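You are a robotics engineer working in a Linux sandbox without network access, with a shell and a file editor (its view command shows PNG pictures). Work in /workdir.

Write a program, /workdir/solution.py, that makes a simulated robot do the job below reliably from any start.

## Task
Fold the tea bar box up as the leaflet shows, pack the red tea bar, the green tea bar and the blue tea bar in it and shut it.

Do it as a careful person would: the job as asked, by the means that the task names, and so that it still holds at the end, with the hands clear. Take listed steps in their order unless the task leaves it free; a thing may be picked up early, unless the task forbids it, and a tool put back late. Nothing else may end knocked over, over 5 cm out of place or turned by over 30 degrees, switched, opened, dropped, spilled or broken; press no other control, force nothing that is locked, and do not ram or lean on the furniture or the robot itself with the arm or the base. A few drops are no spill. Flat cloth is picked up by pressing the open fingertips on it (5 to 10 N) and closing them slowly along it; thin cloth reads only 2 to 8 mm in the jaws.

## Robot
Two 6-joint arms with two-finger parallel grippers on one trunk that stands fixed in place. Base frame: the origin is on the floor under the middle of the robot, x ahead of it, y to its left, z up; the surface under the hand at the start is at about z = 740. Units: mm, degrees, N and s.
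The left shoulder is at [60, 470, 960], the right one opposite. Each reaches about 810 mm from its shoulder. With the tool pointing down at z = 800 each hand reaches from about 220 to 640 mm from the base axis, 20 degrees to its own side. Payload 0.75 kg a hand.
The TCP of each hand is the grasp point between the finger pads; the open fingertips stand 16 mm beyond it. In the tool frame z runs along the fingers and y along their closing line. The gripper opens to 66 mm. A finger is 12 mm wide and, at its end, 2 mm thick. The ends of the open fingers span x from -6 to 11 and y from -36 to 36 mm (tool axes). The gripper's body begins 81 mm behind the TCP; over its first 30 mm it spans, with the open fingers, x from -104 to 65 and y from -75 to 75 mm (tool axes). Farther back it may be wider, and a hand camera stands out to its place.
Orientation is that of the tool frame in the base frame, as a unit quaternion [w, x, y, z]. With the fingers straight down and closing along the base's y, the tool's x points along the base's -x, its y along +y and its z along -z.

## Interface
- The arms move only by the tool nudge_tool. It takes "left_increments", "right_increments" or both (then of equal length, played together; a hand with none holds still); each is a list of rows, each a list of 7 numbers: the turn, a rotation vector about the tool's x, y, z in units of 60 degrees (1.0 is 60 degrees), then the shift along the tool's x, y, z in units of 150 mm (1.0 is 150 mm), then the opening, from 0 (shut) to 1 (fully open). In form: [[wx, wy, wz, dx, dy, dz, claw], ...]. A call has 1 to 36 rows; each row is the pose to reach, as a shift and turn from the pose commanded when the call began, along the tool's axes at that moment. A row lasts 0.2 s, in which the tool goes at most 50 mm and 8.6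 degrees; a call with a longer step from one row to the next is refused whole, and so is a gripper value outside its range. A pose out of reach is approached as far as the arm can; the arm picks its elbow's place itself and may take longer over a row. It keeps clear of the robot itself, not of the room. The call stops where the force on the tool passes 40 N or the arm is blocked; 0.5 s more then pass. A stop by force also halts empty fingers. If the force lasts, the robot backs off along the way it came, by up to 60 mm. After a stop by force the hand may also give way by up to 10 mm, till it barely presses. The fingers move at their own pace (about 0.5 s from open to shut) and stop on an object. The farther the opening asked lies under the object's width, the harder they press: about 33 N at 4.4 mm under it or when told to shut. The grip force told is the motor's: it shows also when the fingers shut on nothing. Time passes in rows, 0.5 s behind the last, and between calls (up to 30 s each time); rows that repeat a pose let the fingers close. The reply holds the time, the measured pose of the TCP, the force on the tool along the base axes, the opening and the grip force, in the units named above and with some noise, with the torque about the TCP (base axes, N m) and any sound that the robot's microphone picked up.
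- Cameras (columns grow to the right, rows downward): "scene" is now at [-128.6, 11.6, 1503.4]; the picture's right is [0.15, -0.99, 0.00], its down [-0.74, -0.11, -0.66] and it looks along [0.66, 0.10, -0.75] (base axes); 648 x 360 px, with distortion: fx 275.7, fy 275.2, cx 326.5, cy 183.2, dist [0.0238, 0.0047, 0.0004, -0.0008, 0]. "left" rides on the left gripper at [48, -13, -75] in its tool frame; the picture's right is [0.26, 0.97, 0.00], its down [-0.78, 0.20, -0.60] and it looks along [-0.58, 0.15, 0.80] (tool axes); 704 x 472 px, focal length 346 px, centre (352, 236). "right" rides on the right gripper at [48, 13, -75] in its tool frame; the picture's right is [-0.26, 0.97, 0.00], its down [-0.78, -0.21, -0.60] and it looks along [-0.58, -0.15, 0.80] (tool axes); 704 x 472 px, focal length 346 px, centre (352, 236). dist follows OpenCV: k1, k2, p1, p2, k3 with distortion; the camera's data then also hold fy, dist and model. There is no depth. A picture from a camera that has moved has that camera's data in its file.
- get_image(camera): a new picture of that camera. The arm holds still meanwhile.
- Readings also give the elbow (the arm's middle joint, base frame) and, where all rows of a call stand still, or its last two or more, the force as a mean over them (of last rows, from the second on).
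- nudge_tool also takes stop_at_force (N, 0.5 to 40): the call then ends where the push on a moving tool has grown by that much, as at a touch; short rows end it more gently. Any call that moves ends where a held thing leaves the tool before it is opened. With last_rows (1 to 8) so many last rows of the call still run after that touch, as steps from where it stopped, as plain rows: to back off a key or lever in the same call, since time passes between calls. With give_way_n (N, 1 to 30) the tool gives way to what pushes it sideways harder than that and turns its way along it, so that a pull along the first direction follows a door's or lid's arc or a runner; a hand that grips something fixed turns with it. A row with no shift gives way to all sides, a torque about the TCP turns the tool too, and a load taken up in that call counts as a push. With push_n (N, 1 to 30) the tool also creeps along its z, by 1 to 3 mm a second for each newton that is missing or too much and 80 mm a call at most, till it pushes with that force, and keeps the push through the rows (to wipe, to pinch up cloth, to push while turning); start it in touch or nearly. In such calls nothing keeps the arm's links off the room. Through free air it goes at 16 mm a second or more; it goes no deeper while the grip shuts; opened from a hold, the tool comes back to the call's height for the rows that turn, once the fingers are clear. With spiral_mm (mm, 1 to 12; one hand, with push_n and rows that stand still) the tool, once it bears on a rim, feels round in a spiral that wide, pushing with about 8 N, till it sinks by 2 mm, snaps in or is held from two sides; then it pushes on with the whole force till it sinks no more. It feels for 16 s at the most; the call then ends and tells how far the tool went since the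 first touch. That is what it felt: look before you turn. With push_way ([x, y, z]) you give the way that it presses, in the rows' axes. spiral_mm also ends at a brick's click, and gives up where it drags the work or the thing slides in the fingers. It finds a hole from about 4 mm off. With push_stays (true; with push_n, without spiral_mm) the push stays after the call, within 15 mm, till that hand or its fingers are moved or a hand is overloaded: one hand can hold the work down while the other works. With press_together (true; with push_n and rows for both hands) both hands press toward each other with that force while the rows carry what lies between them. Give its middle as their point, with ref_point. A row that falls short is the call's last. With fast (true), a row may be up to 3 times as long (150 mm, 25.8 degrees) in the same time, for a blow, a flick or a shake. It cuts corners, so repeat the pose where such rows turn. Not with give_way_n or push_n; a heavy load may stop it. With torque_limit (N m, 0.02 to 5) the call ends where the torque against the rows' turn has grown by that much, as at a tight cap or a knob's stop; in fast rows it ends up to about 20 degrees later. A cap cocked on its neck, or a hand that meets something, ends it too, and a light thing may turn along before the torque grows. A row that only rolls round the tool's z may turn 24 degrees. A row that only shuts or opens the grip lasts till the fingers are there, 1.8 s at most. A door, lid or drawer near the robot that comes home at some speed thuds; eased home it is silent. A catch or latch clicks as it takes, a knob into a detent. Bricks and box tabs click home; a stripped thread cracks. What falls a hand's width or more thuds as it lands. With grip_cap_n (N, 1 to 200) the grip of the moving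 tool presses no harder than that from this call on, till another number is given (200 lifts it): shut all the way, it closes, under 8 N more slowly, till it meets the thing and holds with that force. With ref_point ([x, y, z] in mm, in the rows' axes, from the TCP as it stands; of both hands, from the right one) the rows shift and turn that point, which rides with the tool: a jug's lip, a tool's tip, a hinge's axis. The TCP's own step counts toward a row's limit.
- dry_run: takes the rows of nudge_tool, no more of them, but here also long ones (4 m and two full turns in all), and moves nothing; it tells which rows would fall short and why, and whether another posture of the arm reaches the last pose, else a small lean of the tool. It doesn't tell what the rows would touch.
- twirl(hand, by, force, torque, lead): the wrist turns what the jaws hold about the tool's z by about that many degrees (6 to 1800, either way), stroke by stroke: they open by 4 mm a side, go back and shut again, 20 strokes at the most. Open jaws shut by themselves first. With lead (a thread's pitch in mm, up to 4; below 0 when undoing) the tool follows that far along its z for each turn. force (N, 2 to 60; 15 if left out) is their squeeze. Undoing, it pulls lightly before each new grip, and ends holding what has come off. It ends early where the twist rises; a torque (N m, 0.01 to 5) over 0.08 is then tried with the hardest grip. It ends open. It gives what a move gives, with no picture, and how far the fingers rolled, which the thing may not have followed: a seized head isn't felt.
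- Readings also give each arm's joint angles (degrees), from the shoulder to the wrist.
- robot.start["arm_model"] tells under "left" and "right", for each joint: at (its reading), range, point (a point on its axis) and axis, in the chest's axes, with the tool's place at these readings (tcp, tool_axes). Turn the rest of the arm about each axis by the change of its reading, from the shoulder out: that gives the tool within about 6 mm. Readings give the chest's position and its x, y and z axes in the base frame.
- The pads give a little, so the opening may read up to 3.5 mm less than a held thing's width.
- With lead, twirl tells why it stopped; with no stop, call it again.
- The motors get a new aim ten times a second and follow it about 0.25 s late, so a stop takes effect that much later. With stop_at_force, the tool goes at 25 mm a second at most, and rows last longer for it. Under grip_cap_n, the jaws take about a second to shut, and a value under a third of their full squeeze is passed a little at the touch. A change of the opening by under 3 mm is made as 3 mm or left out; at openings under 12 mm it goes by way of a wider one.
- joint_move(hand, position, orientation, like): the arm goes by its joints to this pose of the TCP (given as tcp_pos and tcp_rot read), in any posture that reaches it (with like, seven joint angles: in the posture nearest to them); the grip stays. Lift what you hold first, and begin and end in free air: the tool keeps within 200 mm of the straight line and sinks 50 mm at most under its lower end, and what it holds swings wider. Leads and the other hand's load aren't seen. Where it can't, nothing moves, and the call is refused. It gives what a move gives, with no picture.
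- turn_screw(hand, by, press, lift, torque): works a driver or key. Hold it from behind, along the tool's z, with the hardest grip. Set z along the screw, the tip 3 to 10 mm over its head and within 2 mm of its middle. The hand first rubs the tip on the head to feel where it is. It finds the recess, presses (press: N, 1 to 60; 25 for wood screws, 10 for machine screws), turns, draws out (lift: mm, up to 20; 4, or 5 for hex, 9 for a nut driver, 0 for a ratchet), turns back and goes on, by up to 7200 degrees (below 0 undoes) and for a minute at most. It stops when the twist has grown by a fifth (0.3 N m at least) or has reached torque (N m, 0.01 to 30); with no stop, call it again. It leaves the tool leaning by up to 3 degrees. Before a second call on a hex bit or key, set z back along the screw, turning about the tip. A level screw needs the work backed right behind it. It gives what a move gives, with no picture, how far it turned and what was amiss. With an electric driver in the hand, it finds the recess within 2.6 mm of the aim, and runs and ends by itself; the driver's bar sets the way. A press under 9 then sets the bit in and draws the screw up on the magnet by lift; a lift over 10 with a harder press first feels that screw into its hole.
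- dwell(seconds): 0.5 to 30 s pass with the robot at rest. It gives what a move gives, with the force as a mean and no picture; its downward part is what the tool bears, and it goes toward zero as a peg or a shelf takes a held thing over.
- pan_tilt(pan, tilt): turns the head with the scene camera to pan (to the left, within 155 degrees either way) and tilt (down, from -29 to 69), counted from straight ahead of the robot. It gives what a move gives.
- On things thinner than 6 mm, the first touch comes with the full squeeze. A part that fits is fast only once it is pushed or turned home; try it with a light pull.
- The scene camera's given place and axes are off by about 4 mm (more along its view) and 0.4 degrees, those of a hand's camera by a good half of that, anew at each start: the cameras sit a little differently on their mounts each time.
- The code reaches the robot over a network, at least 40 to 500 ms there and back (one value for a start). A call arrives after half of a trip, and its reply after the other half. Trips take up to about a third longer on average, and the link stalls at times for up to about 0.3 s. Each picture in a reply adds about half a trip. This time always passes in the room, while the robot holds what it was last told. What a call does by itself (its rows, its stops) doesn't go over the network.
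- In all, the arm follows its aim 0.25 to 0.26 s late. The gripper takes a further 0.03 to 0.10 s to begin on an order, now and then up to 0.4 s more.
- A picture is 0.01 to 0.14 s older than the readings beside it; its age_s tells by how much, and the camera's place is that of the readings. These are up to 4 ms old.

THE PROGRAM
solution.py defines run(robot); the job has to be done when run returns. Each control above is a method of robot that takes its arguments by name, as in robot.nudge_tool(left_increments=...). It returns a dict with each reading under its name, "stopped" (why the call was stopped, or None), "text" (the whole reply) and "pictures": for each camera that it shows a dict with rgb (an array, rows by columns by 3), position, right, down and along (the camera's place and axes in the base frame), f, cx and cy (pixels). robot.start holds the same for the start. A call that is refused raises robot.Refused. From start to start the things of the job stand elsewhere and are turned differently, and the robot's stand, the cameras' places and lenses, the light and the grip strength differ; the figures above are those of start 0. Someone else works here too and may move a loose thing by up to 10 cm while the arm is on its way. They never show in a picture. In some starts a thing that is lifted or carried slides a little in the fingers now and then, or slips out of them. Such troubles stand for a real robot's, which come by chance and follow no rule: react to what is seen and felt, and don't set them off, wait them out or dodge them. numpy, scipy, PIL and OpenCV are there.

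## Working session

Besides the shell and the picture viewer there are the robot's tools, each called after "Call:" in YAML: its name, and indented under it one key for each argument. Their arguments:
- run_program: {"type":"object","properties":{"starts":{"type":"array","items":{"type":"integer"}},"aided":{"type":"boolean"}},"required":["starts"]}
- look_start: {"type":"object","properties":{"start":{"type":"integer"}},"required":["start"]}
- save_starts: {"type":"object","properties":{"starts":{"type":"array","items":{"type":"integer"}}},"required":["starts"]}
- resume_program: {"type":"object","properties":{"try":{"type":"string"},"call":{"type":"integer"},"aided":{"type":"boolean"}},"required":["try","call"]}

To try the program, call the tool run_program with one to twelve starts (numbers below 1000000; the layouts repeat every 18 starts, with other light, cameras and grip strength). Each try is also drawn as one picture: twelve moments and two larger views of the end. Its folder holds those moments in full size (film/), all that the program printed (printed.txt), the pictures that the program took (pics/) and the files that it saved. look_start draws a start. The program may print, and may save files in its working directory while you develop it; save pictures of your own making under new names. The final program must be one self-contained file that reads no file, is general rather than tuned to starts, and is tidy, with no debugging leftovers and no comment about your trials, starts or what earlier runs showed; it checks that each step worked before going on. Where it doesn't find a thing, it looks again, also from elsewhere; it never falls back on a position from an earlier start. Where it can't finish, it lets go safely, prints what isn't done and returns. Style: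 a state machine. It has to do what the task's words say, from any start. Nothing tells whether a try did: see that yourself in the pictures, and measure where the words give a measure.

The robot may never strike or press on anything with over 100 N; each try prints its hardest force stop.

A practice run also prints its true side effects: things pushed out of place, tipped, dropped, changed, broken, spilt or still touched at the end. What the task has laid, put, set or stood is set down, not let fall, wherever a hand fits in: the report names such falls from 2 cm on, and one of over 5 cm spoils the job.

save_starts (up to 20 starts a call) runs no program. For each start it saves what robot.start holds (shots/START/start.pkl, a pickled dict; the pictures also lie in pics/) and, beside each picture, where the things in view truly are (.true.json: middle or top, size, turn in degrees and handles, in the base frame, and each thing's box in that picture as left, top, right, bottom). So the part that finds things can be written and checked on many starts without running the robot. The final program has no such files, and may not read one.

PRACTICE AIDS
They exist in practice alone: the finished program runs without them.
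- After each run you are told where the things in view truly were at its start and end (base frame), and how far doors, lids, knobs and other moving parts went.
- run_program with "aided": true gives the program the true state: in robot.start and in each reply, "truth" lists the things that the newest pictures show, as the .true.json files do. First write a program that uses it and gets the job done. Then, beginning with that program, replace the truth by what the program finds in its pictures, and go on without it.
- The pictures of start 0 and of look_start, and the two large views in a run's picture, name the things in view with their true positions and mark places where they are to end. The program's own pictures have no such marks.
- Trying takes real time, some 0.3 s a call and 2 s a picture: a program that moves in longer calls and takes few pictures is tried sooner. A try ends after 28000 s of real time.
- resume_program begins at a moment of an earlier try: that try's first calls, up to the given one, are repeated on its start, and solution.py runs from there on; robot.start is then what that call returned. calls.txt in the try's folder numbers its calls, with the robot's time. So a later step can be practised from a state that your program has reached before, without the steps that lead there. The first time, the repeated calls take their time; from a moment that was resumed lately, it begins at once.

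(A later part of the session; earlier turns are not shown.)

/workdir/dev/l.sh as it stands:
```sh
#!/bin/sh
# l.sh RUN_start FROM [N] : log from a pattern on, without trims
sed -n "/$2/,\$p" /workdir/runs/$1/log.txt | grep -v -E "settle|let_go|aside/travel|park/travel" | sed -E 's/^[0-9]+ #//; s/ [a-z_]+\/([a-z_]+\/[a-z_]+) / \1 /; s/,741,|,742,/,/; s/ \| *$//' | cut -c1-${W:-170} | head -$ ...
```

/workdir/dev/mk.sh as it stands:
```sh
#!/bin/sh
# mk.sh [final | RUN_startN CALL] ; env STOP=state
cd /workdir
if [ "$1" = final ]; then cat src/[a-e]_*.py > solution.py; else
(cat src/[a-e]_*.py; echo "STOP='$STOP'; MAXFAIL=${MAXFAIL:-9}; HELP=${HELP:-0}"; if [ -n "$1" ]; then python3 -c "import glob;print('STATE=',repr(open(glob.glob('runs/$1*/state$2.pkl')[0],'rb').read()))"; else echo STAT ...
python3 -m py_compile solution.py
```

```bash
cd /workdir; W=190 dev/l.sh 070_start29 "STATE front_wall" 90 | tail -n +8
```

```text
182 lever/press L(2,32,4) e(2,1,-1) F(3,-3,22) w0 R(-44,-161,4) e(0,-1,0) F(0,1,10) w29
183 lever/press L(2,32,4) e(2,1,-1) F(1,-2,21) w0 R(-44,-161,4) e(0,-1,0) F(-2,-1,17) w30
184 raise_front/lever L(2,32,4) e(1,1,-1) F(1,5,22) w0 R(-45,-152,4) e(0,2,0) F(0,-11,5) w32
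185 raise_front/lever L(1,33,4) e(1,1,-1) F(1,2,23) w0 R(-45,-127,49) e(-1,1,0) F(-4,-8,6) w31 | WT=45 IW=16 box(383,64,0,0) 
186 raise_front/lever L(1,33,4) e(1,1,-1) F(1,-1,25) w0 R(-44,-160,21) e(0,1,1) F(0,0,0) w30 | WT=19 IW=1 
  REC stopped in row 6 (right hand): the held thing left the tool; the commanded pose is now the measured one
188 w_rec/recover L(2,32,4) e(1,1,-1) F(4,-3,23) w0
189 roll_front/raise_front R(-44,-177,2) e(1,-3,-2) F(-2,-2,1) w0
190 roll_front/raise_front R(-42,-87,68) e(2,-5,-3) F(-2,-4,0) w66 | FW=41 WT=22 IW=3 
191 SEE roll_front/raise_front [381.6  64.3   0.3] err[-1.2  0.5  0.3] FW=39/41 WT=22/22 IW=8/3 NS=83/82 NFE=85/84 NBE=94/93 FS=86/86 FFE=85/84 FBE=99/98
!! front_wall: the front wall has slipped off the finger
199 STATE front_wall
200 front_wall/travel R(-21,-16,135) e(-1,0,1) F(-2,-3,0) w66
202 SEE front_wall [380.8  65.    0. ] err[-2.   1.8  0. ] FW=31/25 WT=6/20 IW=6/3 NS=83/82 NFE=85/84 NBE=94/93 FS=86/86 FFE=84/84 FBE=99/98
204 press/approach L(1,32,11) e(1,0,1) F(-1,2,1) w0
205 hold_for/press L(1,32,4) e(1,0,-1) F(3,-3,15) w0
206 hold_for/press L(1,32,4) e(1,0,-1) F(4,-4,20) w0
207 hold_for/press L(1,32,4) e(1,0,-1) F(3,-3,26) w0
208 SEE front_wall/hold_for [380.3  64.8  -0.1] err[-2.3  1.  -0.2] FW=30/24 WT=6/20 IW=6/3 NS=83/82 NFE=85/84 NBE=94/93 FS=86/86 FFE=84/84 FBE=99/98
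209 raise_front/approach R(-41,-162,55) e(3,0,2) F(-2,-1,2) w0
210 roll_front/raise_front R(-42,-154,39) e(2,1,1) F(-2,-2,1) w0
211 roll_front/raise_front R(-40,-83,59) e(5,2,4) F(-1,-4,4) w66 | FW=78 WT=39 IW=10 NFE=87 FFE=88 
212 SEE roll_front/raise_front [380.2  63.6   0.1] err[-2.2 -0.2 -0.1] FW=82/78 WT=20/39 IW=19/10 NS=83/82 NFE=83/87 NBE=94/93 FS=86/85 FFE=84/88 FBE=99/98
213 roll_front/bend R(-40,-63,48) e(4,-1,3) F(0,-1,6) w64 | FW=91 WT=46 IW=13 NFE=96 FFE=93 
214 roll_front/bend R(-40,-53,43) e(5,-1,0) F(0,-2,4) w52 | WT=57 NFE=99 FS=84 FFE=103 
215 roll_front/bend R(-42,-66,51) e(3,1,3) F(0,-1,3) w18 | WT=38 IW=5 NFE=92 FFE=91 
216 roll_front/bend R(-42,-66,36) e(3,-1,-2) F(3,2,19) w23 | FW=86 WT=96 IW=10 NS=90 NFE=90 FS=90 
217 roll_front/bend R(-45,-53,20) e(0,0,-2) F(-1,-1,4) w36 | FW=88 WT=98 IW=36 FFE=90 
218 roll_front/follow R(-44,-54,15) e(1,-1,1) F(-1,-1,4) w36 | IW=44 
219 follow/insist R(-44,-54,13) e(0,-1,0) F(-2,-1,4) w36 | IW=46 
220 roll_front/follow R(-44,-55,9) e(1,1,3) F(-1,0,5) w32 | IW=52 
221 follow/insist R(-44,-55,6) e(1,1,-1) F(1,1,2) w32 | IW=54 
222 front_wall/seat_front R(-44,-66,6) e(1,1,-3) F(3,6,-3) w9 | FW=90 WT=70 IW=110 
223 front_wall/seat_front R(-44,-66,5) e(1,1,2) F(0,0,20) w9 | WT=80 IW=100  heard: click, click
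224 front_wall/seat_front R(-45,-63,87) e(-1,1,-3) F(0,0,-1) w22
226 SEE front_wall/check_fold [379.7  64.1   0. ] err[-2.5 -0.1  0. ] FW=92/89 WT=79/80 IW=100/99 NS=85/89 NFE=84/90 NBE=94/93 FS=89/90 FFE=86/90 FBE=99/98
226 STATE wings
226 END
227 SEE end [379.7  64.1   0. ] err[-2.5 -0.1  0. ] FW=92/89 WT=79/80 IW=100/99 NS=89/89 NFE=90/90 NBE=94/93 FS=89/90 FFE=90 FBE=99/98
```

```bash
cd /workdir; dev/mk.sh final; rm -rf /tmp/src_071; cp -r src /tmp/src_071; wc -l solution.py; python3 -m pyflakes solution.py 2>&1 | head
```

```text
1794 solution.py
python3.13: No module named pyflakes
```

Call:
run_program:
  starts: [216,218,219,221,223,224,225,227,229,230,231,233]
  aided: false

```text
start 216: the program ran to its end; ended at 1179 s after 726 calls; force stops 0; side effects: none; picture: runs/071_start216/film.png
truly, at the start (base frame, mm): tea bar box middle [400.0, 58.0, 741.0], turned -9.0 degrees; tea bar middle [568.0, -317.0, 749.0], turned 29.0 degrees; tea bar box inside top [400.0, 60.0, 743.0], turned -9.0 degrees; tea bar middle [413.0, -242.0, 749.0], turned 169.0 degrees; tea bar middle [632.0, -202.0, 749.0], turned -165.0 degrees; tea bar box left side middle [292.0, 74.0, 741.0], turned to 0.0 degrees (shut 90.0, open 0.0); tea bar box left front ear middle [278.0, -21.0, 741.0], turned to -0.0 degrees (shut 90.0, open 0.0); tea bar box front wall middle [386.0, -35.0, 741.0], turned to -0.0 degrees (shut 90.0, open 0.0); tea bar box left back ear middle [306.0, 167.0, 741.0], turned to 0.0 degrees (shut 90.0, open 0.0); tea bar box wall top middle [382.0, -61.0, 741.0], turned to -0.0 degrees (shut 90.0, open 0.0); tea bar box inner wall middle [378.0, -86.0, 741.0], turned to 0.0 degrees (shut 90.0, open 0.0); tea bar box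 back wall middle [414.0, 151.0, 741.0], turned to -0.0 degrees (shut 90.0, open 0.0); tea bar box left lid wing middle [330.0, 257.0, 741.0], turned to 0.0 degrees (shut 90.0, open 0.0); tea bar box right side middle [508.0, 42.0, 741.0], turned to 0.0 degrees (shut 90.0, open 0.0); tea bar box right front ear middle [493.0, -54.0, 741.0], turned to -0.0 degrees (shut 90.0, open 0.0); tea bar box lid middle [428.0, 239.0, 741.0], turned to -0.0 degrees (shut 90.0, open 0.0)
truly, at the end (base frame, mm): tea bar box middle [381.0, -62.0, 741.0], turned 1.0 degrees; tea bar middle [333.0, -64.0, 752.0], turned -89.0 degrees; tea bar box inside top [381.0, -61.0, 743.0], turned 1.0 degrees; tea bar middle [413.0, -242.0, 749.0], turned 169.0 degrees; tea bar middle [632.0, -202.0, 749.0], turned -165.0 degrees; tea bar box lid flap middle [378.0, 134.0, 884.0], turned to 49.1 degrees (shut 90.0, open 0.0); tea bar box wall top middle [382.0, -131.0, 787.0], turned to 80.9 degrees (shut 90.0, open 0.0); tea bar box inner wall middle [382.0, -127.0, 765.0], turned to 98.1 degrees (shut 90.0, open 0.0); tea bar box left lid wing middle [296.0, 78.0, 833.0], turned to 89.1 degrees (shut 90.0, open 0.0); tea bar box left side middle [294.0, -64.0, 764.0], turned to 88.8 degrees (shut 90.0, open 0.0); tea bar box lid middle [378.0, 90.0, 819.0], turned to 4.5 degrees (shut 90.0, open 0.0); tea bar box right lid wing middle [461.0, 81.0, 833.0], turned to 89.6 degrees (shut 90.0, open 0.0); tea bar box right side middle [468.0, -61.0, 764.0], turned to 88.9 degrees (shut 90.0, open 0.0); tea bar box right back ear middle [441.0, 4.0, 764.0], turned to 96.3 degrees (shut 90.0, open 0.0); tea bar box back wall middle [379.0, 26.0, 756.0], turned to 41.2 degrees (shut 90.0, open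 0.0)
truly, parts that move: tea bar box left side turns from 90 (shut) to 0 (open) degrees: 0 at the start, 0 to 154.4 on the way, 88.8 at the end; tea bar box left front ear turns from 90 (shut) to 0 (open) degrees: -0 at the start, -52.9 to 155.3 on the way, 89.6 at the end; tea bar box front wall turns from 90 (shut) to 0 (open) degrees: -0 at the start, -0 to 91.9 on the way, 89.4 at the end; tea bar box left back ear turns from 90 (shut) to 0 (open) degrees: 0 at the start, -52.9 to 172 on the way, 97.9 at the end; tea bar box wall top turns from 90 (shut) to 0 (open) degrees: -0 at the start, -0.1 to 98.4 on the way, 80.9 at the end; tea bar box inner wall turns from 90 (shut) to 0 (open) degrees: 0 at the start, 0 to 108.6 on the way, 98.1 at the end; tea bar box back wall turns from 90 (shut) to 0 (open) degrees: -0 at the start, -0.1 to 88.3 on the way, 41.2 at the end; tea bar box left lid wing turns from 90 (shut) to 0 (open) degrees: 0 at the start, 0 to 172 on the way, 89.1 at the end
pack: not all bars are in the box
pack: not all bars are in the box
pack: not all bars are in the box
pack: not all bars are in the box
pack: not all bars are in the box
pack: not all bars are in the box
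Not done: pack and what follows.

start 218: the program ran to its end; ended at 812 s after 471 calls; force stops 0; side effects: none; picture: runs/071_start218/film.png
truly, at the start (base frame, mm): tea bar box middle [389.0, 95.0, 741.0], turned -15.0 degrees; tea bar middle [337.0, -179.0, 749.0], turned 78.0 degrees; tea bar box inside top [389.0, 97.0, 743.0], turned -15.0 degrees; tea bar middle [648.0, -231.0, 749.0], turned -93.0 degrees; tea bar middle [455.0, -183.0, 749.0], turned 139.0 degrees; tea bar box left side middle [283.0, 123.0, 741.0], turned to 0.0 degrees (shut 90.0, open 0.0); tea bar box left back ear middle [308.0, 214.0, 741.0], turned to 0.0 degrees (shut 90.0, open 0.0); tea bar box back wall middle [413.0, 186.0, 741.0], turned to -0.0 degrees (shut 90.0, open 0.0); tea bar box left front ear middle [258.0, 30.0, 741.0], turned to -0.0 degrees (shut 90.0, open 0.0); tea bar box front wall middle [364.0, 4.0, 741.0], turned to -0.0 degrees (shut 90.0, open 0.0); tea bar box wall top middle [358.0, -21.0, 741.0], turned to -0.0 degrees (shut 90.0, open 0.0); tea bar box inner wall middle [351.0, -46.0, 741.0], turned to 0.0 degrees (shut 90.0, open 0.0); tea bar box right side middle [494.0, 67.0, 741.0], turned to 0.0 degrees (shut 90.0, open 0.0); tea bar box left lid wing middle [341.0, 300.0, 741.0], turned to 0.0 degrees (shut 90.0, open 0.0); tea bar box lid middle [436.0, 272.0, 741.0], turned to -0.0 degrees (shut 90.0, open 0.0); tea bar box right back ear middle [518.0, 157.0, 741.0], turned to 0.0 degrees (shut 90.0, open 0.0)
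truly, at the end (base frame, mm): tea bar box middle [400.0, -70.0, 741.0], turned -8.0 degrees; tea bar box lid flap middle [389.0, -146.0, 800.0], turned to -5.9 degrees (shut 90.0, open 0.0); tea bar box lid middle [401.0, -63.0, 792.0], turned to 88.7 degrees (shut 90.0, open 0.0); tea bar box right lid wing middle [482.0, -79.0, 775.0], turned to 88.4 degrees (shut 90.0, open 0.0); tea bar box left lid wing middle [319.0, -55.0, 775.0], turned to 89.3 degrees (shut 90.0, open 0.0); tea bar box back wall middle [410.0, 2.0, 764.0], turned to 86.8 degrees (shut 90.0, open 0.0); tea bar box left side middle [315.0, -58.0, 764.0], turned to 91.7 degrees (shut 90.0, open 0.0); tea bar box right back ear middle [469.0, -11.0, 763.0], turned to 89.4 degrees (shut 90.0, open 0.0); leaflet middle [775.0, 182.0, 873.0], turned -77.0 degrees
truly, parts that move: tea bar box left side turns from 90 (shut) to 0 (open) degrees: 0 at the start, 0 to 159.6 on the way, 91.7 at the end; tea bar box left back ear turns from 90 (shut) to 0 (open) degrees: 0 at the start, -72 to 172 on the way, 91.2 at the end; tea bar box back wall turns from 90 (shut) to 0 (open) degrees: -0 at the start, -0.1 to 90.6 on the way, 86.8 at the end; tea bar box left front ear turns from 90 (shut) to 0 (open) degrees: -0 at the start, -72 to 153.8 on the way, 89.6 at the end; tea bar box front wall turns from 90 (shut) to 0 (open) degrees: -0 at the start, -0.1 to 92.4 on the way, 89.4 at the end; tea bar box wall top turns from 90 (shut) to 0 (open) degrees: -0 at the start, -0.2 to 98.3 on the way, 81.9 at the end; tea bar box inner wall turns from 90 (shut) to 0 (open) degrees: 0 at the start, 0 to 109.4 on the way, 97.1 at the end; tea bar box right side turns from 90 (shut) to 0 (open) degrees: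 0 at the start, 0 to 159.3 on the way, 91.6 at the end
shut: the lid has not stayed shut
shut: the lid has not stayed shut
The box is folded, packed and shut.

start 219: the program ran to its end; ended at 768 s after 445 calls; force stops 0; side effects: none; picture: runs/071_start219/film.png
truly, at the start (base frame, mm): tea bar box middle [415.0, 97.0, 741.0], turned -14.0 degrees; tea bar middle [296.0, -107.0, 749.0], turned -26.0 degrees; tea bar box inside top [415.0, 99.0, 743.0], turned -14.0 degrees; tea bar middle [571.0, -37.0, 749.0], turned -122.0 degrees; tea bar middle [445.0, -132.0, 749.0], turned 116.0 degrees; tea bar box back wall middle [437.0, 189.0, 741.0], turned to -0.0 degrees (shut 90.0, open 0.0); tea bar box left back ear middle [331.0, 214.0, 741.0], turned to 0.0 degrees (shut 90.0, open 0.0); tea bar box left side middle [309.0, 123.0, 741.0], turned to 0.0 degrees (shut 90.0, open 0.0); tea bar box lid middle [458.0, 275.0, 741.0], turned to -0.0 degrees (shut 90.0, open 0.0); tea bar box left lid wing middle [363.0, 301.0, 741.0], turned to 0.0 degrees (shut 90.0, open 0.0); tea bar box right back ear middle [543.0, 162.0, 741.0], turned to 0.0 degrees (shut 90.0, open 0.0); tea bar box front wall middle [392.0, 5.0, 741.0], turned to -0.0 degrees (shut 90.0, open 0.0); tea bar box left front ear middle [286.0, 29.0, 741.0], turned to -0.0 degrees (shut 90.0, open 0.0); tea bar box right side middle [521.0, 71.0, 741.0], turned to 0.0 degrees (shut 90.0, open 0.0); tea bar box right lid wing middle [555.0, 254.0, 741.0], turned to 0.0 degrees (shut 90.0, open 0.0); tea bar box wall top middle [386.0, -20.0, 741.0], turned to -0.0 degrees (shut 90.0, open 0.0)
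truly, at the end (base frame, mm): tea bar box middle [385.0, -56.0, 741.0], turned 4.0 degrees; tea bar box wall top middle [390.0, -125.0, 787.0], turned to 82.3 degrees (shut 90.0, open 0.0); tea bar box inner wall middle [390.0, -122.0, 765.0], turned to 98.2 degrees (shut 90.0, open 0.0); tea bar box lid flap middle [389.0, -117.0, 762.0], turned to 82.4 degrees (shut 90.0, open 0.0); tea bar box back wall middle [379.0, 16.0, 764.0], turned to 87.4 degrees (shut 90.0, open 0.0); tea bar box lid middle [384.0, -49.0, 783.0], turned to 95.4 degrees (shut 90.0, open 0.0); tea bar box right back ear middle [440.0, 16.0, 763.0], turned to 89.4 degrees (shut 90.0, open 0.0); tea bar box left side middle [299.0, -63.0, 764.0], turned to 90.8 degrees (shut 90.0, open 0.0); tea bar box right side middle [470.0, -50.0, 764.0], turned to 91.0 degrees (shut 90.0, open 0.0); tea bar box right lid wing middle [466.0, -45.0, 766.0], turned to 91.3 degrees (shut 90.0, open 0.0); leaflet middle [687.0, 341.0, 873.0], turned -74.0 degrees
truly, parts that move: tea bar box back wall turns from 90 (shut) to 0 (open) degrees: -0 at the start, -0.1 to 90.7 on the way, 87.4 at the end; tea bar box left back ear turns from 90 (shut) to 0 (open) degrees: 0 at the start, -75.9 to 172 on the way, 91.2 at the end; tea bar box left side turns from 90 (shut) to 0 (open) degrees: 0 at the start, 0 to 160.2 on the way, 90.8 at the end; tea bar box lid turns from 90 (shut) to 0 (open) degrees: -0 at the start, -0 to 95.4 on the way, 95.4 at the end; tea bar box left lid wing turns from 90 (shut) to 0 (open) degrees: 0 at the start, 0 to 172 on the way, 88.9 at the end; tea bar box right back ear turns from 90 (shut) to 0 (open) degrees: 0 at the start, -68.6 to 172 on the way, 89.4 at the end;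 tea bar box front wall turns from 90 (shut) to 0 (open) degrees: -0 at the start, -0 to 92 on the way, 89.4 at the end; tea bar box left front ear turns from 90 (shut) to 0 (open) degrees: -0 at the start, -75.9 to 154.8 on the way, 89.6 at the end
The box is folded, packed and shut.

start 221: the program ran to its end; ended at 685 s after 395 calls; force stops 0; side effects: none; picture: runs/071_start221/film.png
truly, at the start (base frame, mm): tea bar box middle [411.0, 59.0, 741.0], turned 30.0 degrees; tea bar middle [351.0, -287.0, 749.0], turned 29.0 degrees; tea bar box inside top [410.0, 61.0, 743.0], turned 30.0 degrees; tea bar middle [475.0, -225.0, 749.0], turned -150.0 degrees; tea bar middle [623.0, -276.0, 749.0], turned -62.0 degrees; tea bar box back wall middle [364.0, 141.0, 741.0], turned to -0.0 degrees (shut 90.0, open 0.0); tea bar box left back ear middle [269.0, 86.0, 741.0], turned to 0.0 degrees (shut 90.0, open 0.0); tea bar box left side middle [316.0, 5.0, 741.0], turned to 0.0 degrees (shut 90.0, open 0.0); tea bar box lid middle [319.0, 218.0, 741.0], turned to -0.0 degrees (shut 90.0, open 0.0); tea bar box front wall middle [457.0, -23.0, 741.0], turned to -0.0 degrees (shut 90.0, open 0.0); tea bar box left lid wing middle [232.0, 171.0, 741.0], turned to 0.0 degrees (shut 90.0, open 0.0); tea bar box left front ear middle [364.0, -79.0, 741.0], turned to -0.0 degrees (shut 90.0, open 0.0); tea bar box right back ear middle [458.0, 195.0, 741.0], turned to 0.0 degrees (shut 90.0, open 0.0); tea bar box right side middle [505.0, 114.0, 741.0], turned to 0.0 degrees (shut 90.0, open 0.0); tea bar box wall top middle [470.0, -45.0, 741.0], turned to -0.0 degrees (shut 90.0, open 0.0); tea bar box inner wall middle [483.0,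 -67.0, 741.0], turned to 0.0 degrees (shut 90.0, open 0.0)
truly, at the end (base frame, mm): tea bar box middle [387.0, -49.0, 741.0], turned -1.0 degrees; tea bar box wall top middle [385.0, -118.0, 787.0], turned to 82.0 degrees (shut 90.0, open 0.0); tea bar box inner wall middle [385.0, -114.0, 765.0], turned to 97.0 degrees (shut 90.0, open 0.0); tea bar box lid flap middle [385.0, -109.0, 762.0], turned to 84.1 degrees (shut 90.0, open 0.0); tea bar box back wall middle [388.0, 23.0, 764.0], turned to 87.4 degrees (shut 90.0, open 0.0); tea bar box lid middle [387.0, -42.0, 783.0], turned to 95.4 degrees (shut 90.0, open 0.0); tea bar box right back ear middle [449.0, 18.0, 764.0], turned to 89.6 degrees (shut 90.0, open 0.0); tea bar box right side middle [473.0, -51.0, 764.0], turned to 90.4 degrees (shut 90.0, open 0.0); tea bar box left side middle [300.0, -47.0, 764.0], turned to 89.6 degrees (shut 90.0, open 0.0); tea bar box right lid wing middle [469.0, -46.0, 766.0], turned to 87.9 degrees (shut 90.0, open 0.0); leaflet middle [764.0, 61.0, 873.0], turned -72.0 degrees
truly, parts that move: tea bar box back wall turns from 90 (shut) to 0 (open) degrees: -0 at the start, -0.1 to 90.9 on the way, 87.4 at the end; tea bar box left back ear turns from 90 (shut) to 0 (open) degrees: 0 at the start, -74.3 to 172 on the way, 89.4 at the end; tea bar box left side turns from 90 (shut) to 0 (open) degrees: 0 at the start, 0 to 159.9 on the way, 89.6 at the end; tea bar box lid turns from 90 (shut) to 0 (open) degrees: -0 at the start, -0.4 to 95.4 on the way, 95.4 at the end; tea bar box front wall turns from 90 (shut) to 0 (open) degrees: -0 at the start, -0 to 92.4 on the way, 89.4 at the end; tea bar box left lid wing turns from 90 (shut) to 0 (open) degrees: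 0 at the start, 0 to 172 on the way, 88.6 at the end; tea bar box left front ear turns from 90 (shut) to 0 (open) degrees: -0 at the start, -74.3 to 156.9 on the way, 89.6 at the end; tea bar box right back ear turns from 90 (shut) to 0 (open) degrees: 0 at the start, -74 to 172 on the way, 89.6 at the end
The blue bar has slipped out of the jaws.
The box is folded, packed and shut.

start 223: the program ran to its end; ended at 683 s after 391 calls; force stops 0; side effects: none; picture: runs/071_start223/film.png
truly, at the start (base frame, mm): tea bar box middle [277.0, 56.0, 741.0], turned 9.0 degrees; tea bar middle [394.0, -139.0, 749.0], turned -6.0 degrees; tea bar box inside top [277.0, 58.0, 743.0], turned 9.0 degrees; tea bar middle [454.0, -264.0, 749.0], turned -126.0 degrees; tea bar middle [543.0, -140.0, 749.0], turned -44.0 degrees; tea bar box right side middle [385.0, 74.0, 741.0], turned to 0.0 degrees (shut 90.0, open 0.0); tea bar box right back ear middle [370.0, 166.0, 741.0], turned to 0.0 degrees (shut 90.0, open 0.0); tea bar box back wall middle [262.0, 149.0, 741.0], turned to -0.0 degrees (shut 90.0, open 0.0); tea bar box right front ear middle [400.0, -22.0, 741.0], turned to -0.0 degrees (shut 90.0, open 0.0); tea bar box front wall middle [292.0, -37.0, 741.0], turned to -0.0 degrees (shut 90.0, open 0.0); tea bar box wall top middle [296.0, -63.0, 741.0], turned to -0.0 degrees (shut 90.0, open 0.0); tea bar box inner wall middle [301.0, -88.0, 741.0], turned to 0.0 degrees (shut 90.0, open 0.0); tea bar box right lid wing middle [345.0, 256.0, 741.0], turned to 0.0 degrees (shut 90.0, open 0.0); tea bar box lid middle [248.0, 237.0, 741.0], turned to 0.0 degrees (shut 90.0, open 0.0); tea bar box lid flap middle [234.0,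 320.0, 741.0], turned to 0.0 degrees (shut 90.0, open 0.0); leaflet middle [652.0, 244.0, 873.0], turned -77.0 degrees
truly, at the end (base frame, mm): tea bar box middle [381.0, -56.0, 741.0], turned 1.0 degrees; tea bar box wall top middle [383.0, -124.0, 787.0], turned to 81.1 degrees (shut 90.0, open 0.0); tea bar box inner wall middle [383.0, -121.0, 765.0], turned to 97.9 degrees (shut 90.0, open 0.0); tea bar box lid flap middle [382.0, -116.0, 762.0], turned to 84.2 degrees (shut 90.0, open 0.0); tea bar box back wall middle [380.0, 17.0, 764.0], turned to 87.4 degrees (shut 90.0, open 0.0); tea bar box lid middle [381.0, -49.0, 783.0], turned to 95.4 degrees (shut 90.0, open 0.0); tea bar box right back ear middle [441.0, 13.0, 764.0], turned to 89.7 degrees (shut 90.0, open 0.0); tea bar box left side middle [295.0, -57.0, 764.0], turned to 89.6 degrees (shut 90.0, open 0.0); leaflet middle [652.0, 244.0, 873.0], turned -77.0 degrees; tea bar box right side middle [468.0, -54.0, 764.0], turned to 89.6 degrees (shut 90.0, open 0.0); tea bar box right lid wing middle [464.0, -49.0, 766.0], turned to 87.6 degrees (shut 90.0, open 0.0); seconds bin middle [780.0, -310.0, 770.0], turned -93.0 degrees
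truly, parts that move: tea bar box right side turns from 90 (shut) to 0 (open) degrees: 0 at the start, 0 to 158.9 on the way, 89.6 at the end; tea bar box right back ear turns from 90 (shut) to 0 (open) degrees: 0 at the start, -69.5 to 172 on the way, 89.7 at the end; tea bar box back wall turns from 90 (shut) to 0 (open) degrees: -0 at the start, -0.1 to 90.7 on the way, 87.4 at the end; tea bar box right front ear turns from 90 (shut) to 0 (open) degrees: -0 at the start, -34.4 to 153.9 on the way, 89.6 at the end; tea bar box front wall turns from 90 (shut) to 0 (open) degrees: -0 at the start, -0.1 to 91.8 on the way, 89.4 at the end; tea bar box wall top turns from 90 (shut) to 0 (open) degrees: -0 at the start, -0.2 to 97.6 on the way, 81.1 at the end; tea bar box inner wall turns from 90 (shut) to 0 (open) degrees: 0 at the start, 0 to 108.7 on the way, 97.9 at the end; tea bar box right lid wing turns from 90 (shut) to 0 (open) degrees: 0 at the start, 0 to 172 on the way, 87.6 at the end
The box is folded, packed and shut.

start 224: the program ran to its end; ended at 711 s after 433 calls; force stops 0; side effects: none; picture: runs/071_start224/film.png
truly, at the start (base frame, mm): tea bar box middle [472.0, 231.0, 741.0], turned 12.0 degrees; tea bar middle [298.0, -79.0, 749.0], turned 153.0 degrees; tea bar box inside top [472.0, 233.0, 743.0], turned 12.0 degrees; tea bar middle [396.0, -75.0, 749.0], turned 69.0 degrees; tea bar middle [509.0, -235.0, 749.0], turned -148.0 degrees; tea bar box left side middle [365.0, 209.0, 741.0], turned to 0.0 degrees (shut 90.0, open 0.0); tea bar box left back ear middle [346.0, 301.0, 741.0], turned to 0.0 degrees (shut 90.0, open 0.0); tea bar box left front ear middle [385.0, 114.0, 741.0], turned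 to -0.0 degrees (shut 90.0, open 0.0); tea bar box back wall middle [452.0, 324.0, 741.0], turned to -0.0 degrees (shut 90.0, open 0.0); tea bar box front wall middle [491.0, 139.0, 741.0], turned to -0.0 degrees (shut 90.0, open 0.0); tea bar box inner wall middle [502.0, 89.0, 741.0], turned to 0.0 degrees (shut 90.0, open 0.0); tea bar box left lid wing middle [337.0, 393.0, 741.0], turned to 0.0 degrees (shut 90.0, open 0.0); tea bar box wall top middle [497.0, 114.0, 741.0], turned to -0.0 degrees (shut 90.0, open 0.0); tea bar box lid middle [434.0, 411.0, 741.0], turned to 0.0 degrees (shut 90.0, open 0.0); tea bar box right side middle [579.0, 254.0, 741.0], turned to 0.0 degrees (shut 90.0, open 0.0); tea bar box right back ear middle [559.0, 345.0, 741.0], turned to 0.0 degrees (shut 90.0, open 0.0)
truly, at the end (base frame, mm): tea bar box middle [383.0, -58.0, 741.0], turned 3.0 degrees; tea bar box inside top [383.0, -56.0, 743.0], turned 3.0 degrees; tea bar box wall top middle [387.0, -126.0, 787.0], turned to 80.5 degrees (shut 90.0, open 0.0); tea bar box inner wall middle [387.0, -122.0, 765.0], turned to 98.4 degrees (shut 90.0, open 0.0); tea bar box lid flap middle [387.0, -118.0, 762.0], turned to 86.9 degrees (shut 90.0, open 0.0); tea bar box back wall middle [380.0, 14.0, 764.0], turned to 89.6 degrees (shut 90.0, open 0.0); tea bar box lid middle [383.0, -52.0, 783.0], turned to 93.2 degrees (shut 90.0, open 0.0); tea bar box right back ear middle [441.0, 13.0, 764.0], turned to 91.1 degrees (shut 90.0, open 0.0); tea bar box left side middle [297.0, -62.0, 764.0], turned to 89.5 degrees (shut 90.0, open 0.0); tea bar box right side middle [470.0, -53.0, 764.0], turned to 90.0 degrees (shut 90.0, open 0.0); tea bar box right lid wing middle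 [465.0, -50.0, 766.0], turned to 89.9 degrees (shut 90.0, open 0.0); leaflet middle [777.0, 227.0, 873.0], turned -89.0 degrees
truly, parts that move: tea bar box left side turns from 90 (shut) to 0 (open) degrees: 0 at the start, 0 to 160 on the way, 89.5 at the end; tea bar box left back ear turns from 90 (shut) to 0 (open) degrees: 0 at the start, -74.9 to 172 on the way, 91.9 at the end; tea bar box left front ear turns from 90 (shut) to 0 (open) degrees: -0 at the start, -74.9 to 154.2 on the way, 89.6 at the end; tea bar box back wall turns from 90 (shut) to 0 (open) degrees: -0 at the start, -0.1 to 90.8 on the way, 89.6 at the end; tea bar box front wall turns from 90 (shut) to 0 (open) degrees: -0 at the start, -0 to 92.4 on the way, 89.4 at the end; tea bar box inner wall turns from 90 (shut) to 0 (open) degrees: 0 at the start, 0 to 108.8 on the way, 98.4 at the end; tea bar box left lid wing turns from 90 (shut) to 0 (open) degrees: 0 at the start, 0 to 172 on the way, 88.8 at the end; tea bar box wall top turns from 90 (shut) to 0 (open) degrees: -0 at the start, -0.1 to 97.7 on the way, 80.5 at the end
The box is folded, packed and shut.

start 225: the program ran to its end; ended at 619 s after 383 calls; force stops 2, the hardest at 50 N; side effects: none; picture: runs/071_start225/film.png
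truly, at the start (base frame, mm): tea bar box middle [405.0, 156.0, 741.0], turned -2.0 degrees; tea bar middle [278.0, -90.0, 749.0], turned 161.0 degrees; tea bar box inside top [405.0, 157.0, 743.0], turned -2.0 degrees; tea bar middle [435.0, -117.0, 749.0], turned -131.0 degrees; tea bar middle [584.0, -169.0, 749.0], turned 65.0 degrees; tea bar box back wall middle [408.0, 250.0, 741.0], turned to -0.0 degrees (shut 90.0, open 0.0); tea bar box left side middle [296.0, 159.0, 741.0], turned to 0.0 degrees (shut 90.0, open 0.0); tea bar box left back ear middle [299.0, 252.0, 741.0], turned to 0.0 degrees (shut 90.0, open 0.0); tea bar box front wall middle [403.0, 61.0, 741.0], turned to -0.0 degrees (shut 90.0, open 0.0); tea bar box left front ear middle [294.0, 62.0, 741.0], turned to -0.0 degrees (shut 90.0, open 0.0); tea bar box right side middle [514.0, 153.0, 741.0], turned to 0.0 degrees (shut 90.0, open 0.0); tea bar box wall top middle [402.0, 35.0, 741.0], turned to -0.0 degrees (shut 90.0, open 0.0); tea bar box right back ear middle [517.0, 246.0, 741.0], turned to 0.0 degrees (shut 90.0, open 0.0); tea bar box lid middle [410.0, 339.0, 741.0], turned to -0.0 degrees (shut 90.0, open 0.0); tea bar box left lid wing middle [312.0, 344.0, 741.0], turned to 0.0 degrees (shut 90.0, open 0.0); tea bar box inner wall middle [401.0, 10.0, 741.0], turned to 0.0 degrees (shut 90.0, open 0.0)
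truly, at the end (base frame, mm): tea bar box middle [378.0, 73.0, 742.0], turned -1.0 degrees; tea bar middle [298.0, -229.0, 749.0], turned 160.0 degrees; tea bar box inside top [378.0, 75.0, 743.0], turned -1.0 degrees; tea bar middle [433.0, -237.0, 749.0], turned -131.0 degrees; tea bar middle [562.0, -244.0, 749.0], turned 65.0 degrees; tea bar box lid flap middle [382.0, 341.0, 742.0], turned to 0.0 degrees (shut 90.0, open 0.0); tea bar box left lid wing middle [282.0, 261.0, 742.0], turned to 0.1 degrees (shut 90.0, open 0.0); tea bar box lid middle [381.0, 257.0, 741.0], turned to 0.0 degrees (shut 90.0, open 0.0); tea bar box left back ear middle [315.0, 141.0, 767.0], turned to 93.3 degrees (shut 90.0, open 0.0); tea bar box right lid wing middle [480.0, 258.0, 742.0], turned to 0.1 degrees (shut 90.0, open 0.0); tea bar box back wall middle [379.0, 168.0, 742.0], turned to -0.0 degrees (shut 90.0, open 0.0); tea bar box right back ear middle [441.0, 140.0, 765.0], turned to 91.5 degrees (shut 90.0, open 0.0); tea bar box left side middle [289.0, 75.0, 764.0], turned to 83.2 degrees (shut 90.0, open 0.0); tea bar box inner wall middle [377.0, -5.0, 791.0], turned to 70.3 degrees (shut 90.0, open 0.0); tea bar box front wall middle [377.0, -12.0, 759.0], turned to 51.8 degrees (shut 90.0, open 0.0); tea bar box right side middle [466.0, 72.0, 764.0], turned to 87.1 degrees (shut 90.0, open 0.0)
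truly, parts that move: tea bar box back wall turns from 90 (shut) to 0 (open) degrees: -0 at the start, -1.8 to 3.6 on the way, -0 at the end; tea bar box left side turns from 90 (shut) to 0 (open) degrees: 0 at the start, 0 to 155.1 on the way, 83.2 at the end; tea bar box left back ear turns from 90 (shut) to 0 (open) degrees: 0 at the start, -55.9 to 172 on the way, 93.3 at the end; tea bar box front wall turns from 90 (shut) to 0 (open) degrees: -0 at the start, -0 to 93.4 on the way, 51.8 at the end; tea bar box left front ear turns from 90 (shut) to 0 (open) degrees: -0 at the start, -55.9 to 153.9 on the way, 88.9 at the end; tea bar box right side turns from 90 (shut) to 0 (open) degrees: 0 at the start, 0 to 159.7 on the way, 87.1 at the end; tea bar box wall top turns from 90 (shut) to 0 (open) degrees: -0 at the start, -0 to 72.8 on the way, 39.4 at the end; tea bar box right back ear turns from 90 (shut) to 0 (open) degrees: 0 at the start, -73.1 to 172 on the way, 91.5 at the end
front_wall: stopped in row 4 (right hand): the force on the tool passed its limit at 50 N (the readings are from after the stop); the commanded pose is now the measured one
front_wall: the right hand met something on its way
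front_wall: the front wall stands at 51 degrees only
front_wall: stopped in row 2 (right hand): the force on the tool passed its limit at 40 N (the readings are from after the stop); the commanded pose is now the measured one
front_wall: the tabs have not clicked home
front_wall: the front wall stands at 54 degrees only
Not done: front_wall and what follows.

start 227: the program ran to its end; ended at 1044 s after 528 calls; force stops 1, the hardest at 40 N; side effects: none; picture: runs/071_start227/film.png
truly, at the start (base frame, mm): tea bar box middle [436.0, 105.0, 741.0], turned -10.0 degrees; tea bar middle [316.0, -96.0, 749.0], turned 118.0 degrees; tea bar box inside top [436.0, 107.0, 743.0], turned -10.0 degrees; tea bar middle [429.0, -189.0, 749.0], turned 53.0 degrees; tea bar middle [632.0, -119.0, 749.0], turned 150.0 degrees; tea bar box inner wall middle [410.0, -38.0, 741.0], turned to 0.0 degrees (shut 90.0, open 0.0); tea bar box wall top middle [414.0, -13.0, 741.0], turned to -0.0 degrees (shut 90.0, open 0.0); tea bar box left side middle [329.0, 125.0, 741.0], turned to 0.0 degrees (shut 90.0, open 0.0); tea bar box left back ear middle [346.0, 217.0, 741.0], turned to 0.0 degrees (shut 90.0, open 0.0); tea bar box front wall middle [419.0, 12.0, 741.0], turned to -0.0 degrees (shut 90.0, open 0.0); tea bar box left front ear middle [311.0, 30.0, 741.0], turned to -0.0 degrees (shut 90.0, open 0.0); tea bar box right front ear middle [526.0, -10.0, 741.0], turned to -0.0 degrees (shut 90.0, open 0.0); tea bar box back wall middle [453.0, 198.0, 741.0], turned to -0.0 degrees (shut 90.0, open 0.0); tea bar box left lid wing middle [373.0, 306.0, 741.0], turned to 0.0 degrees (shut 90.0, open 0.0); tea bar box lid middle [469.0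, 285.0, 741.0], turned to 0.0 degrees (shut 90.0, open 0.0); tea bar box right side middle [543.0, 85.0, 741.0], turned to 0.0 degrees (shut 90.0, open 0.0)
truly, at the end (base frame, mm): tea bar box middle [411.0, -97.0, 741.0], turned 4.0 degrees; tea bar box wall top middle [416.0, -165.0, 787.0], turned to 87.9 degrees (shut 90.0, open 0.0); tea bar box front wall middle [416.0, -168.0, 764.0], turned to 89.4 degrees (shut 90.0, open 0.0); tea bar box inner wall middle [415.0, -161.0, 765.0], turned to 91.3 degrees (shut 90.0, open 0.0); tea bar box lid flap middle [415.0, -157.0, 762.0], turned to 84.0 degrees (shut 90.0, open 0.0); tea bar box left side middle [325.0, -102.0, 764.0], turned to 89.8 degrees (shut 90.0, open 0.0); tea bar box lid middle [411.0, -89.0, 783.0], turned to 95.5 degrees (shut 90.0, open 0.0); tea bar box right side middle [497.0, -91.0, 764.0], turned to 91.5 degrees (shut 90.0, open 0.0); tea bar box right lid wing middle [493.0, -86.0, 766.0], turned to 88.9 degrees (shut 90.0, open 0.0); tea bar box back wall middle [407.0, -24.0, 764.0], turned to 87.4 degrees (shut 90.0, open 0.0); tea bar box right back ear middle [467.0, -24.0, 763.0], turned to 89.5 degrees (shut 90.0, open 0.0)
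truly, parts that move: tea bar box inner wall turns from 90 (shut) to 0 (open) degrees: 0 at the start, 0 to 109.9 on the way, 91.3 at the end; tea bar box wall top turns from 90 (shut) to 0 (open) degrees: -0 at the start, -0.2 to 98.5 on the way, 87.9 at the end; tea bar box left side turns from 90 (shut) to 0 (open) degrees: 0 at the start, 0 to 158.5 on the way, 89.8 at the end; tea bar box left back ear turns from 90 (shut) to 0 (open) degrees: 0 at the start, -67.1 to 172 on the way, 89.3 at the end; tea bar box front wall turns from 90 (shut) to 0 (open) degrees: -0 at the start, -0 to 91.2 on the way, 89.4 at the end; tea bar box left front ear turns from 90 (shut) to 0 (open) degrees: -0 at the start, -67.2 to 155.5 on the way, 89.6 at the end; tea bar box right front ear turns from 90 (shut) to 0 (open) degrees: -0 at the start, -36.4 to 153.7 on the way, 89.6 at the end; tea bar box back wall turns from 90 (shut) to 0 (open) degrees: -0 at the start, -0.1 to 90.7 on the way, 87.4 at the end
front_wall: stopped in row 8 (right hand): the force on the tool passed its limit at 40 N (the readings are from after the stop); the commanded pose is now the measured one
shut: the lid has not stayed shut
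shut: the lid has not stayed shut
shut: the lid has not stayed shut
shut: the lid has not stayed shut
shut: the lid has not stayed shut
shut: the left hand can't reach [409. -52. 799.]
Not done: shut and what follows.

start 229: the program ran to its end; ended at 816 s after 487 calls; force stops 1, the hardest at 43 N; side effects: none; picture: runs/071_start229/film.png
truly, at the start (base frame, mm): tea bar box middle [267.0, 55.0, 741.0], turned 34.0 degrees; tea bar middle [339.0, -284.0, 749.0], turned 172.0 degrees; tea bar box inside top [266.0, 57.0, 743.0], turned 34.0 degrees; tea bar middle [337.0, -198.0, 749.0], turned -144.0 degrees; tea bar middle [488.0, -203.0, 749.0], turned 143.0 degrees; tea bar box front wall middle [319.0, -23.0, 741.0], turned to -0.0 degrees (shut 90.0, open 0.0); tea bar box wall top middle [334.0, -45.0, 741.0], turned to -0.0 degrees (shut 90.0, open 0.0); tea bar box right side middle [358.0, 116.0, 741.0], turned to 0.0 degrees (shut 90.0, open 0.0); tea bar box inner wall middle [348.0, -66.0, 741.0], turned to 0.0 degrees (shut 90.0, open 0.0); tea bar box right front ear middle [411.0, 35.0, 741.0], turned to -0.0 degrees (shut 90.0, open 0.0); tea bar box back wall middle [215.0, 134.0, 741.0], turned to -0.0 degrees (shut 90.0, open 0.0); tea bar box left front ear middle [230.0, -86.0, 741.0], turned to -0.0 degrees (shut 90.0, open 0.0); tea bar box right back ear middle [306.0, 194.0, 741.0], turned to 0.0 degrees (shut 90.0, open 0.0); tea bar box lid middle [165.0, 208.0, 741.0], turned to -0.0 degrees (shut 90.0, open 0.0); tea bar box right lid wing middle [246.0, 265.0, 741.0], turned to 0.0 degrees (shut 90.0, open 0.0); seconds bin middle [730.0, -310.0, 770.0], turned -93.0 degrees
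truly, at the end (base frame, mm): tea bar box middle [369.0, -53.0, 741.0], turned 1.0 degrees; tea bar box wall top middle [370.0, -122.0, 787.0], turned to 81.2 degrees (shut 90.0, open 0.0); tea bar box inner wall middle [370.0, -118.0, 765.0], turned to 97.8 degrees (shut 90.0, open 0.0); tea bar box lid flap middle [370.0, -113.0, 762.0], turned to 84.2 degrees (shut 90.0, open 0.0); leaflet middle [616.0, 200.0, 873.0], turned -97.0 degrees; tea bar box back wall middle [367.0, 19.0, 764.0], turned to 87.4 degrees (shut 90.0, open 0.0); tea bar box lid middle [368.0, -46.0, 783.0], turned to 95.4 degrees (shut 90.0, open 0.0); tea bar box right back ear middle [428.0, 16.0, 764.0], turned to 89.7 degrees (shut 90.0, open 0.0); tea bar box left side middle [282.0, -55.0, 764.0], turned to 89.6 degrees (shut 90.0, open 0.0); tea bar box right side middle [455.0, -51.0, 764.0], turned to 89.9 degrees (shut 90.0, open 0.0); tea bar box right lid wing middle [451.0, -46.0, 766.0], turned to 87.7 degrees (shut 90.0, open 0.0); seconds bin middle [730.0, -310.0, 770.0], turned -93.0 degrees
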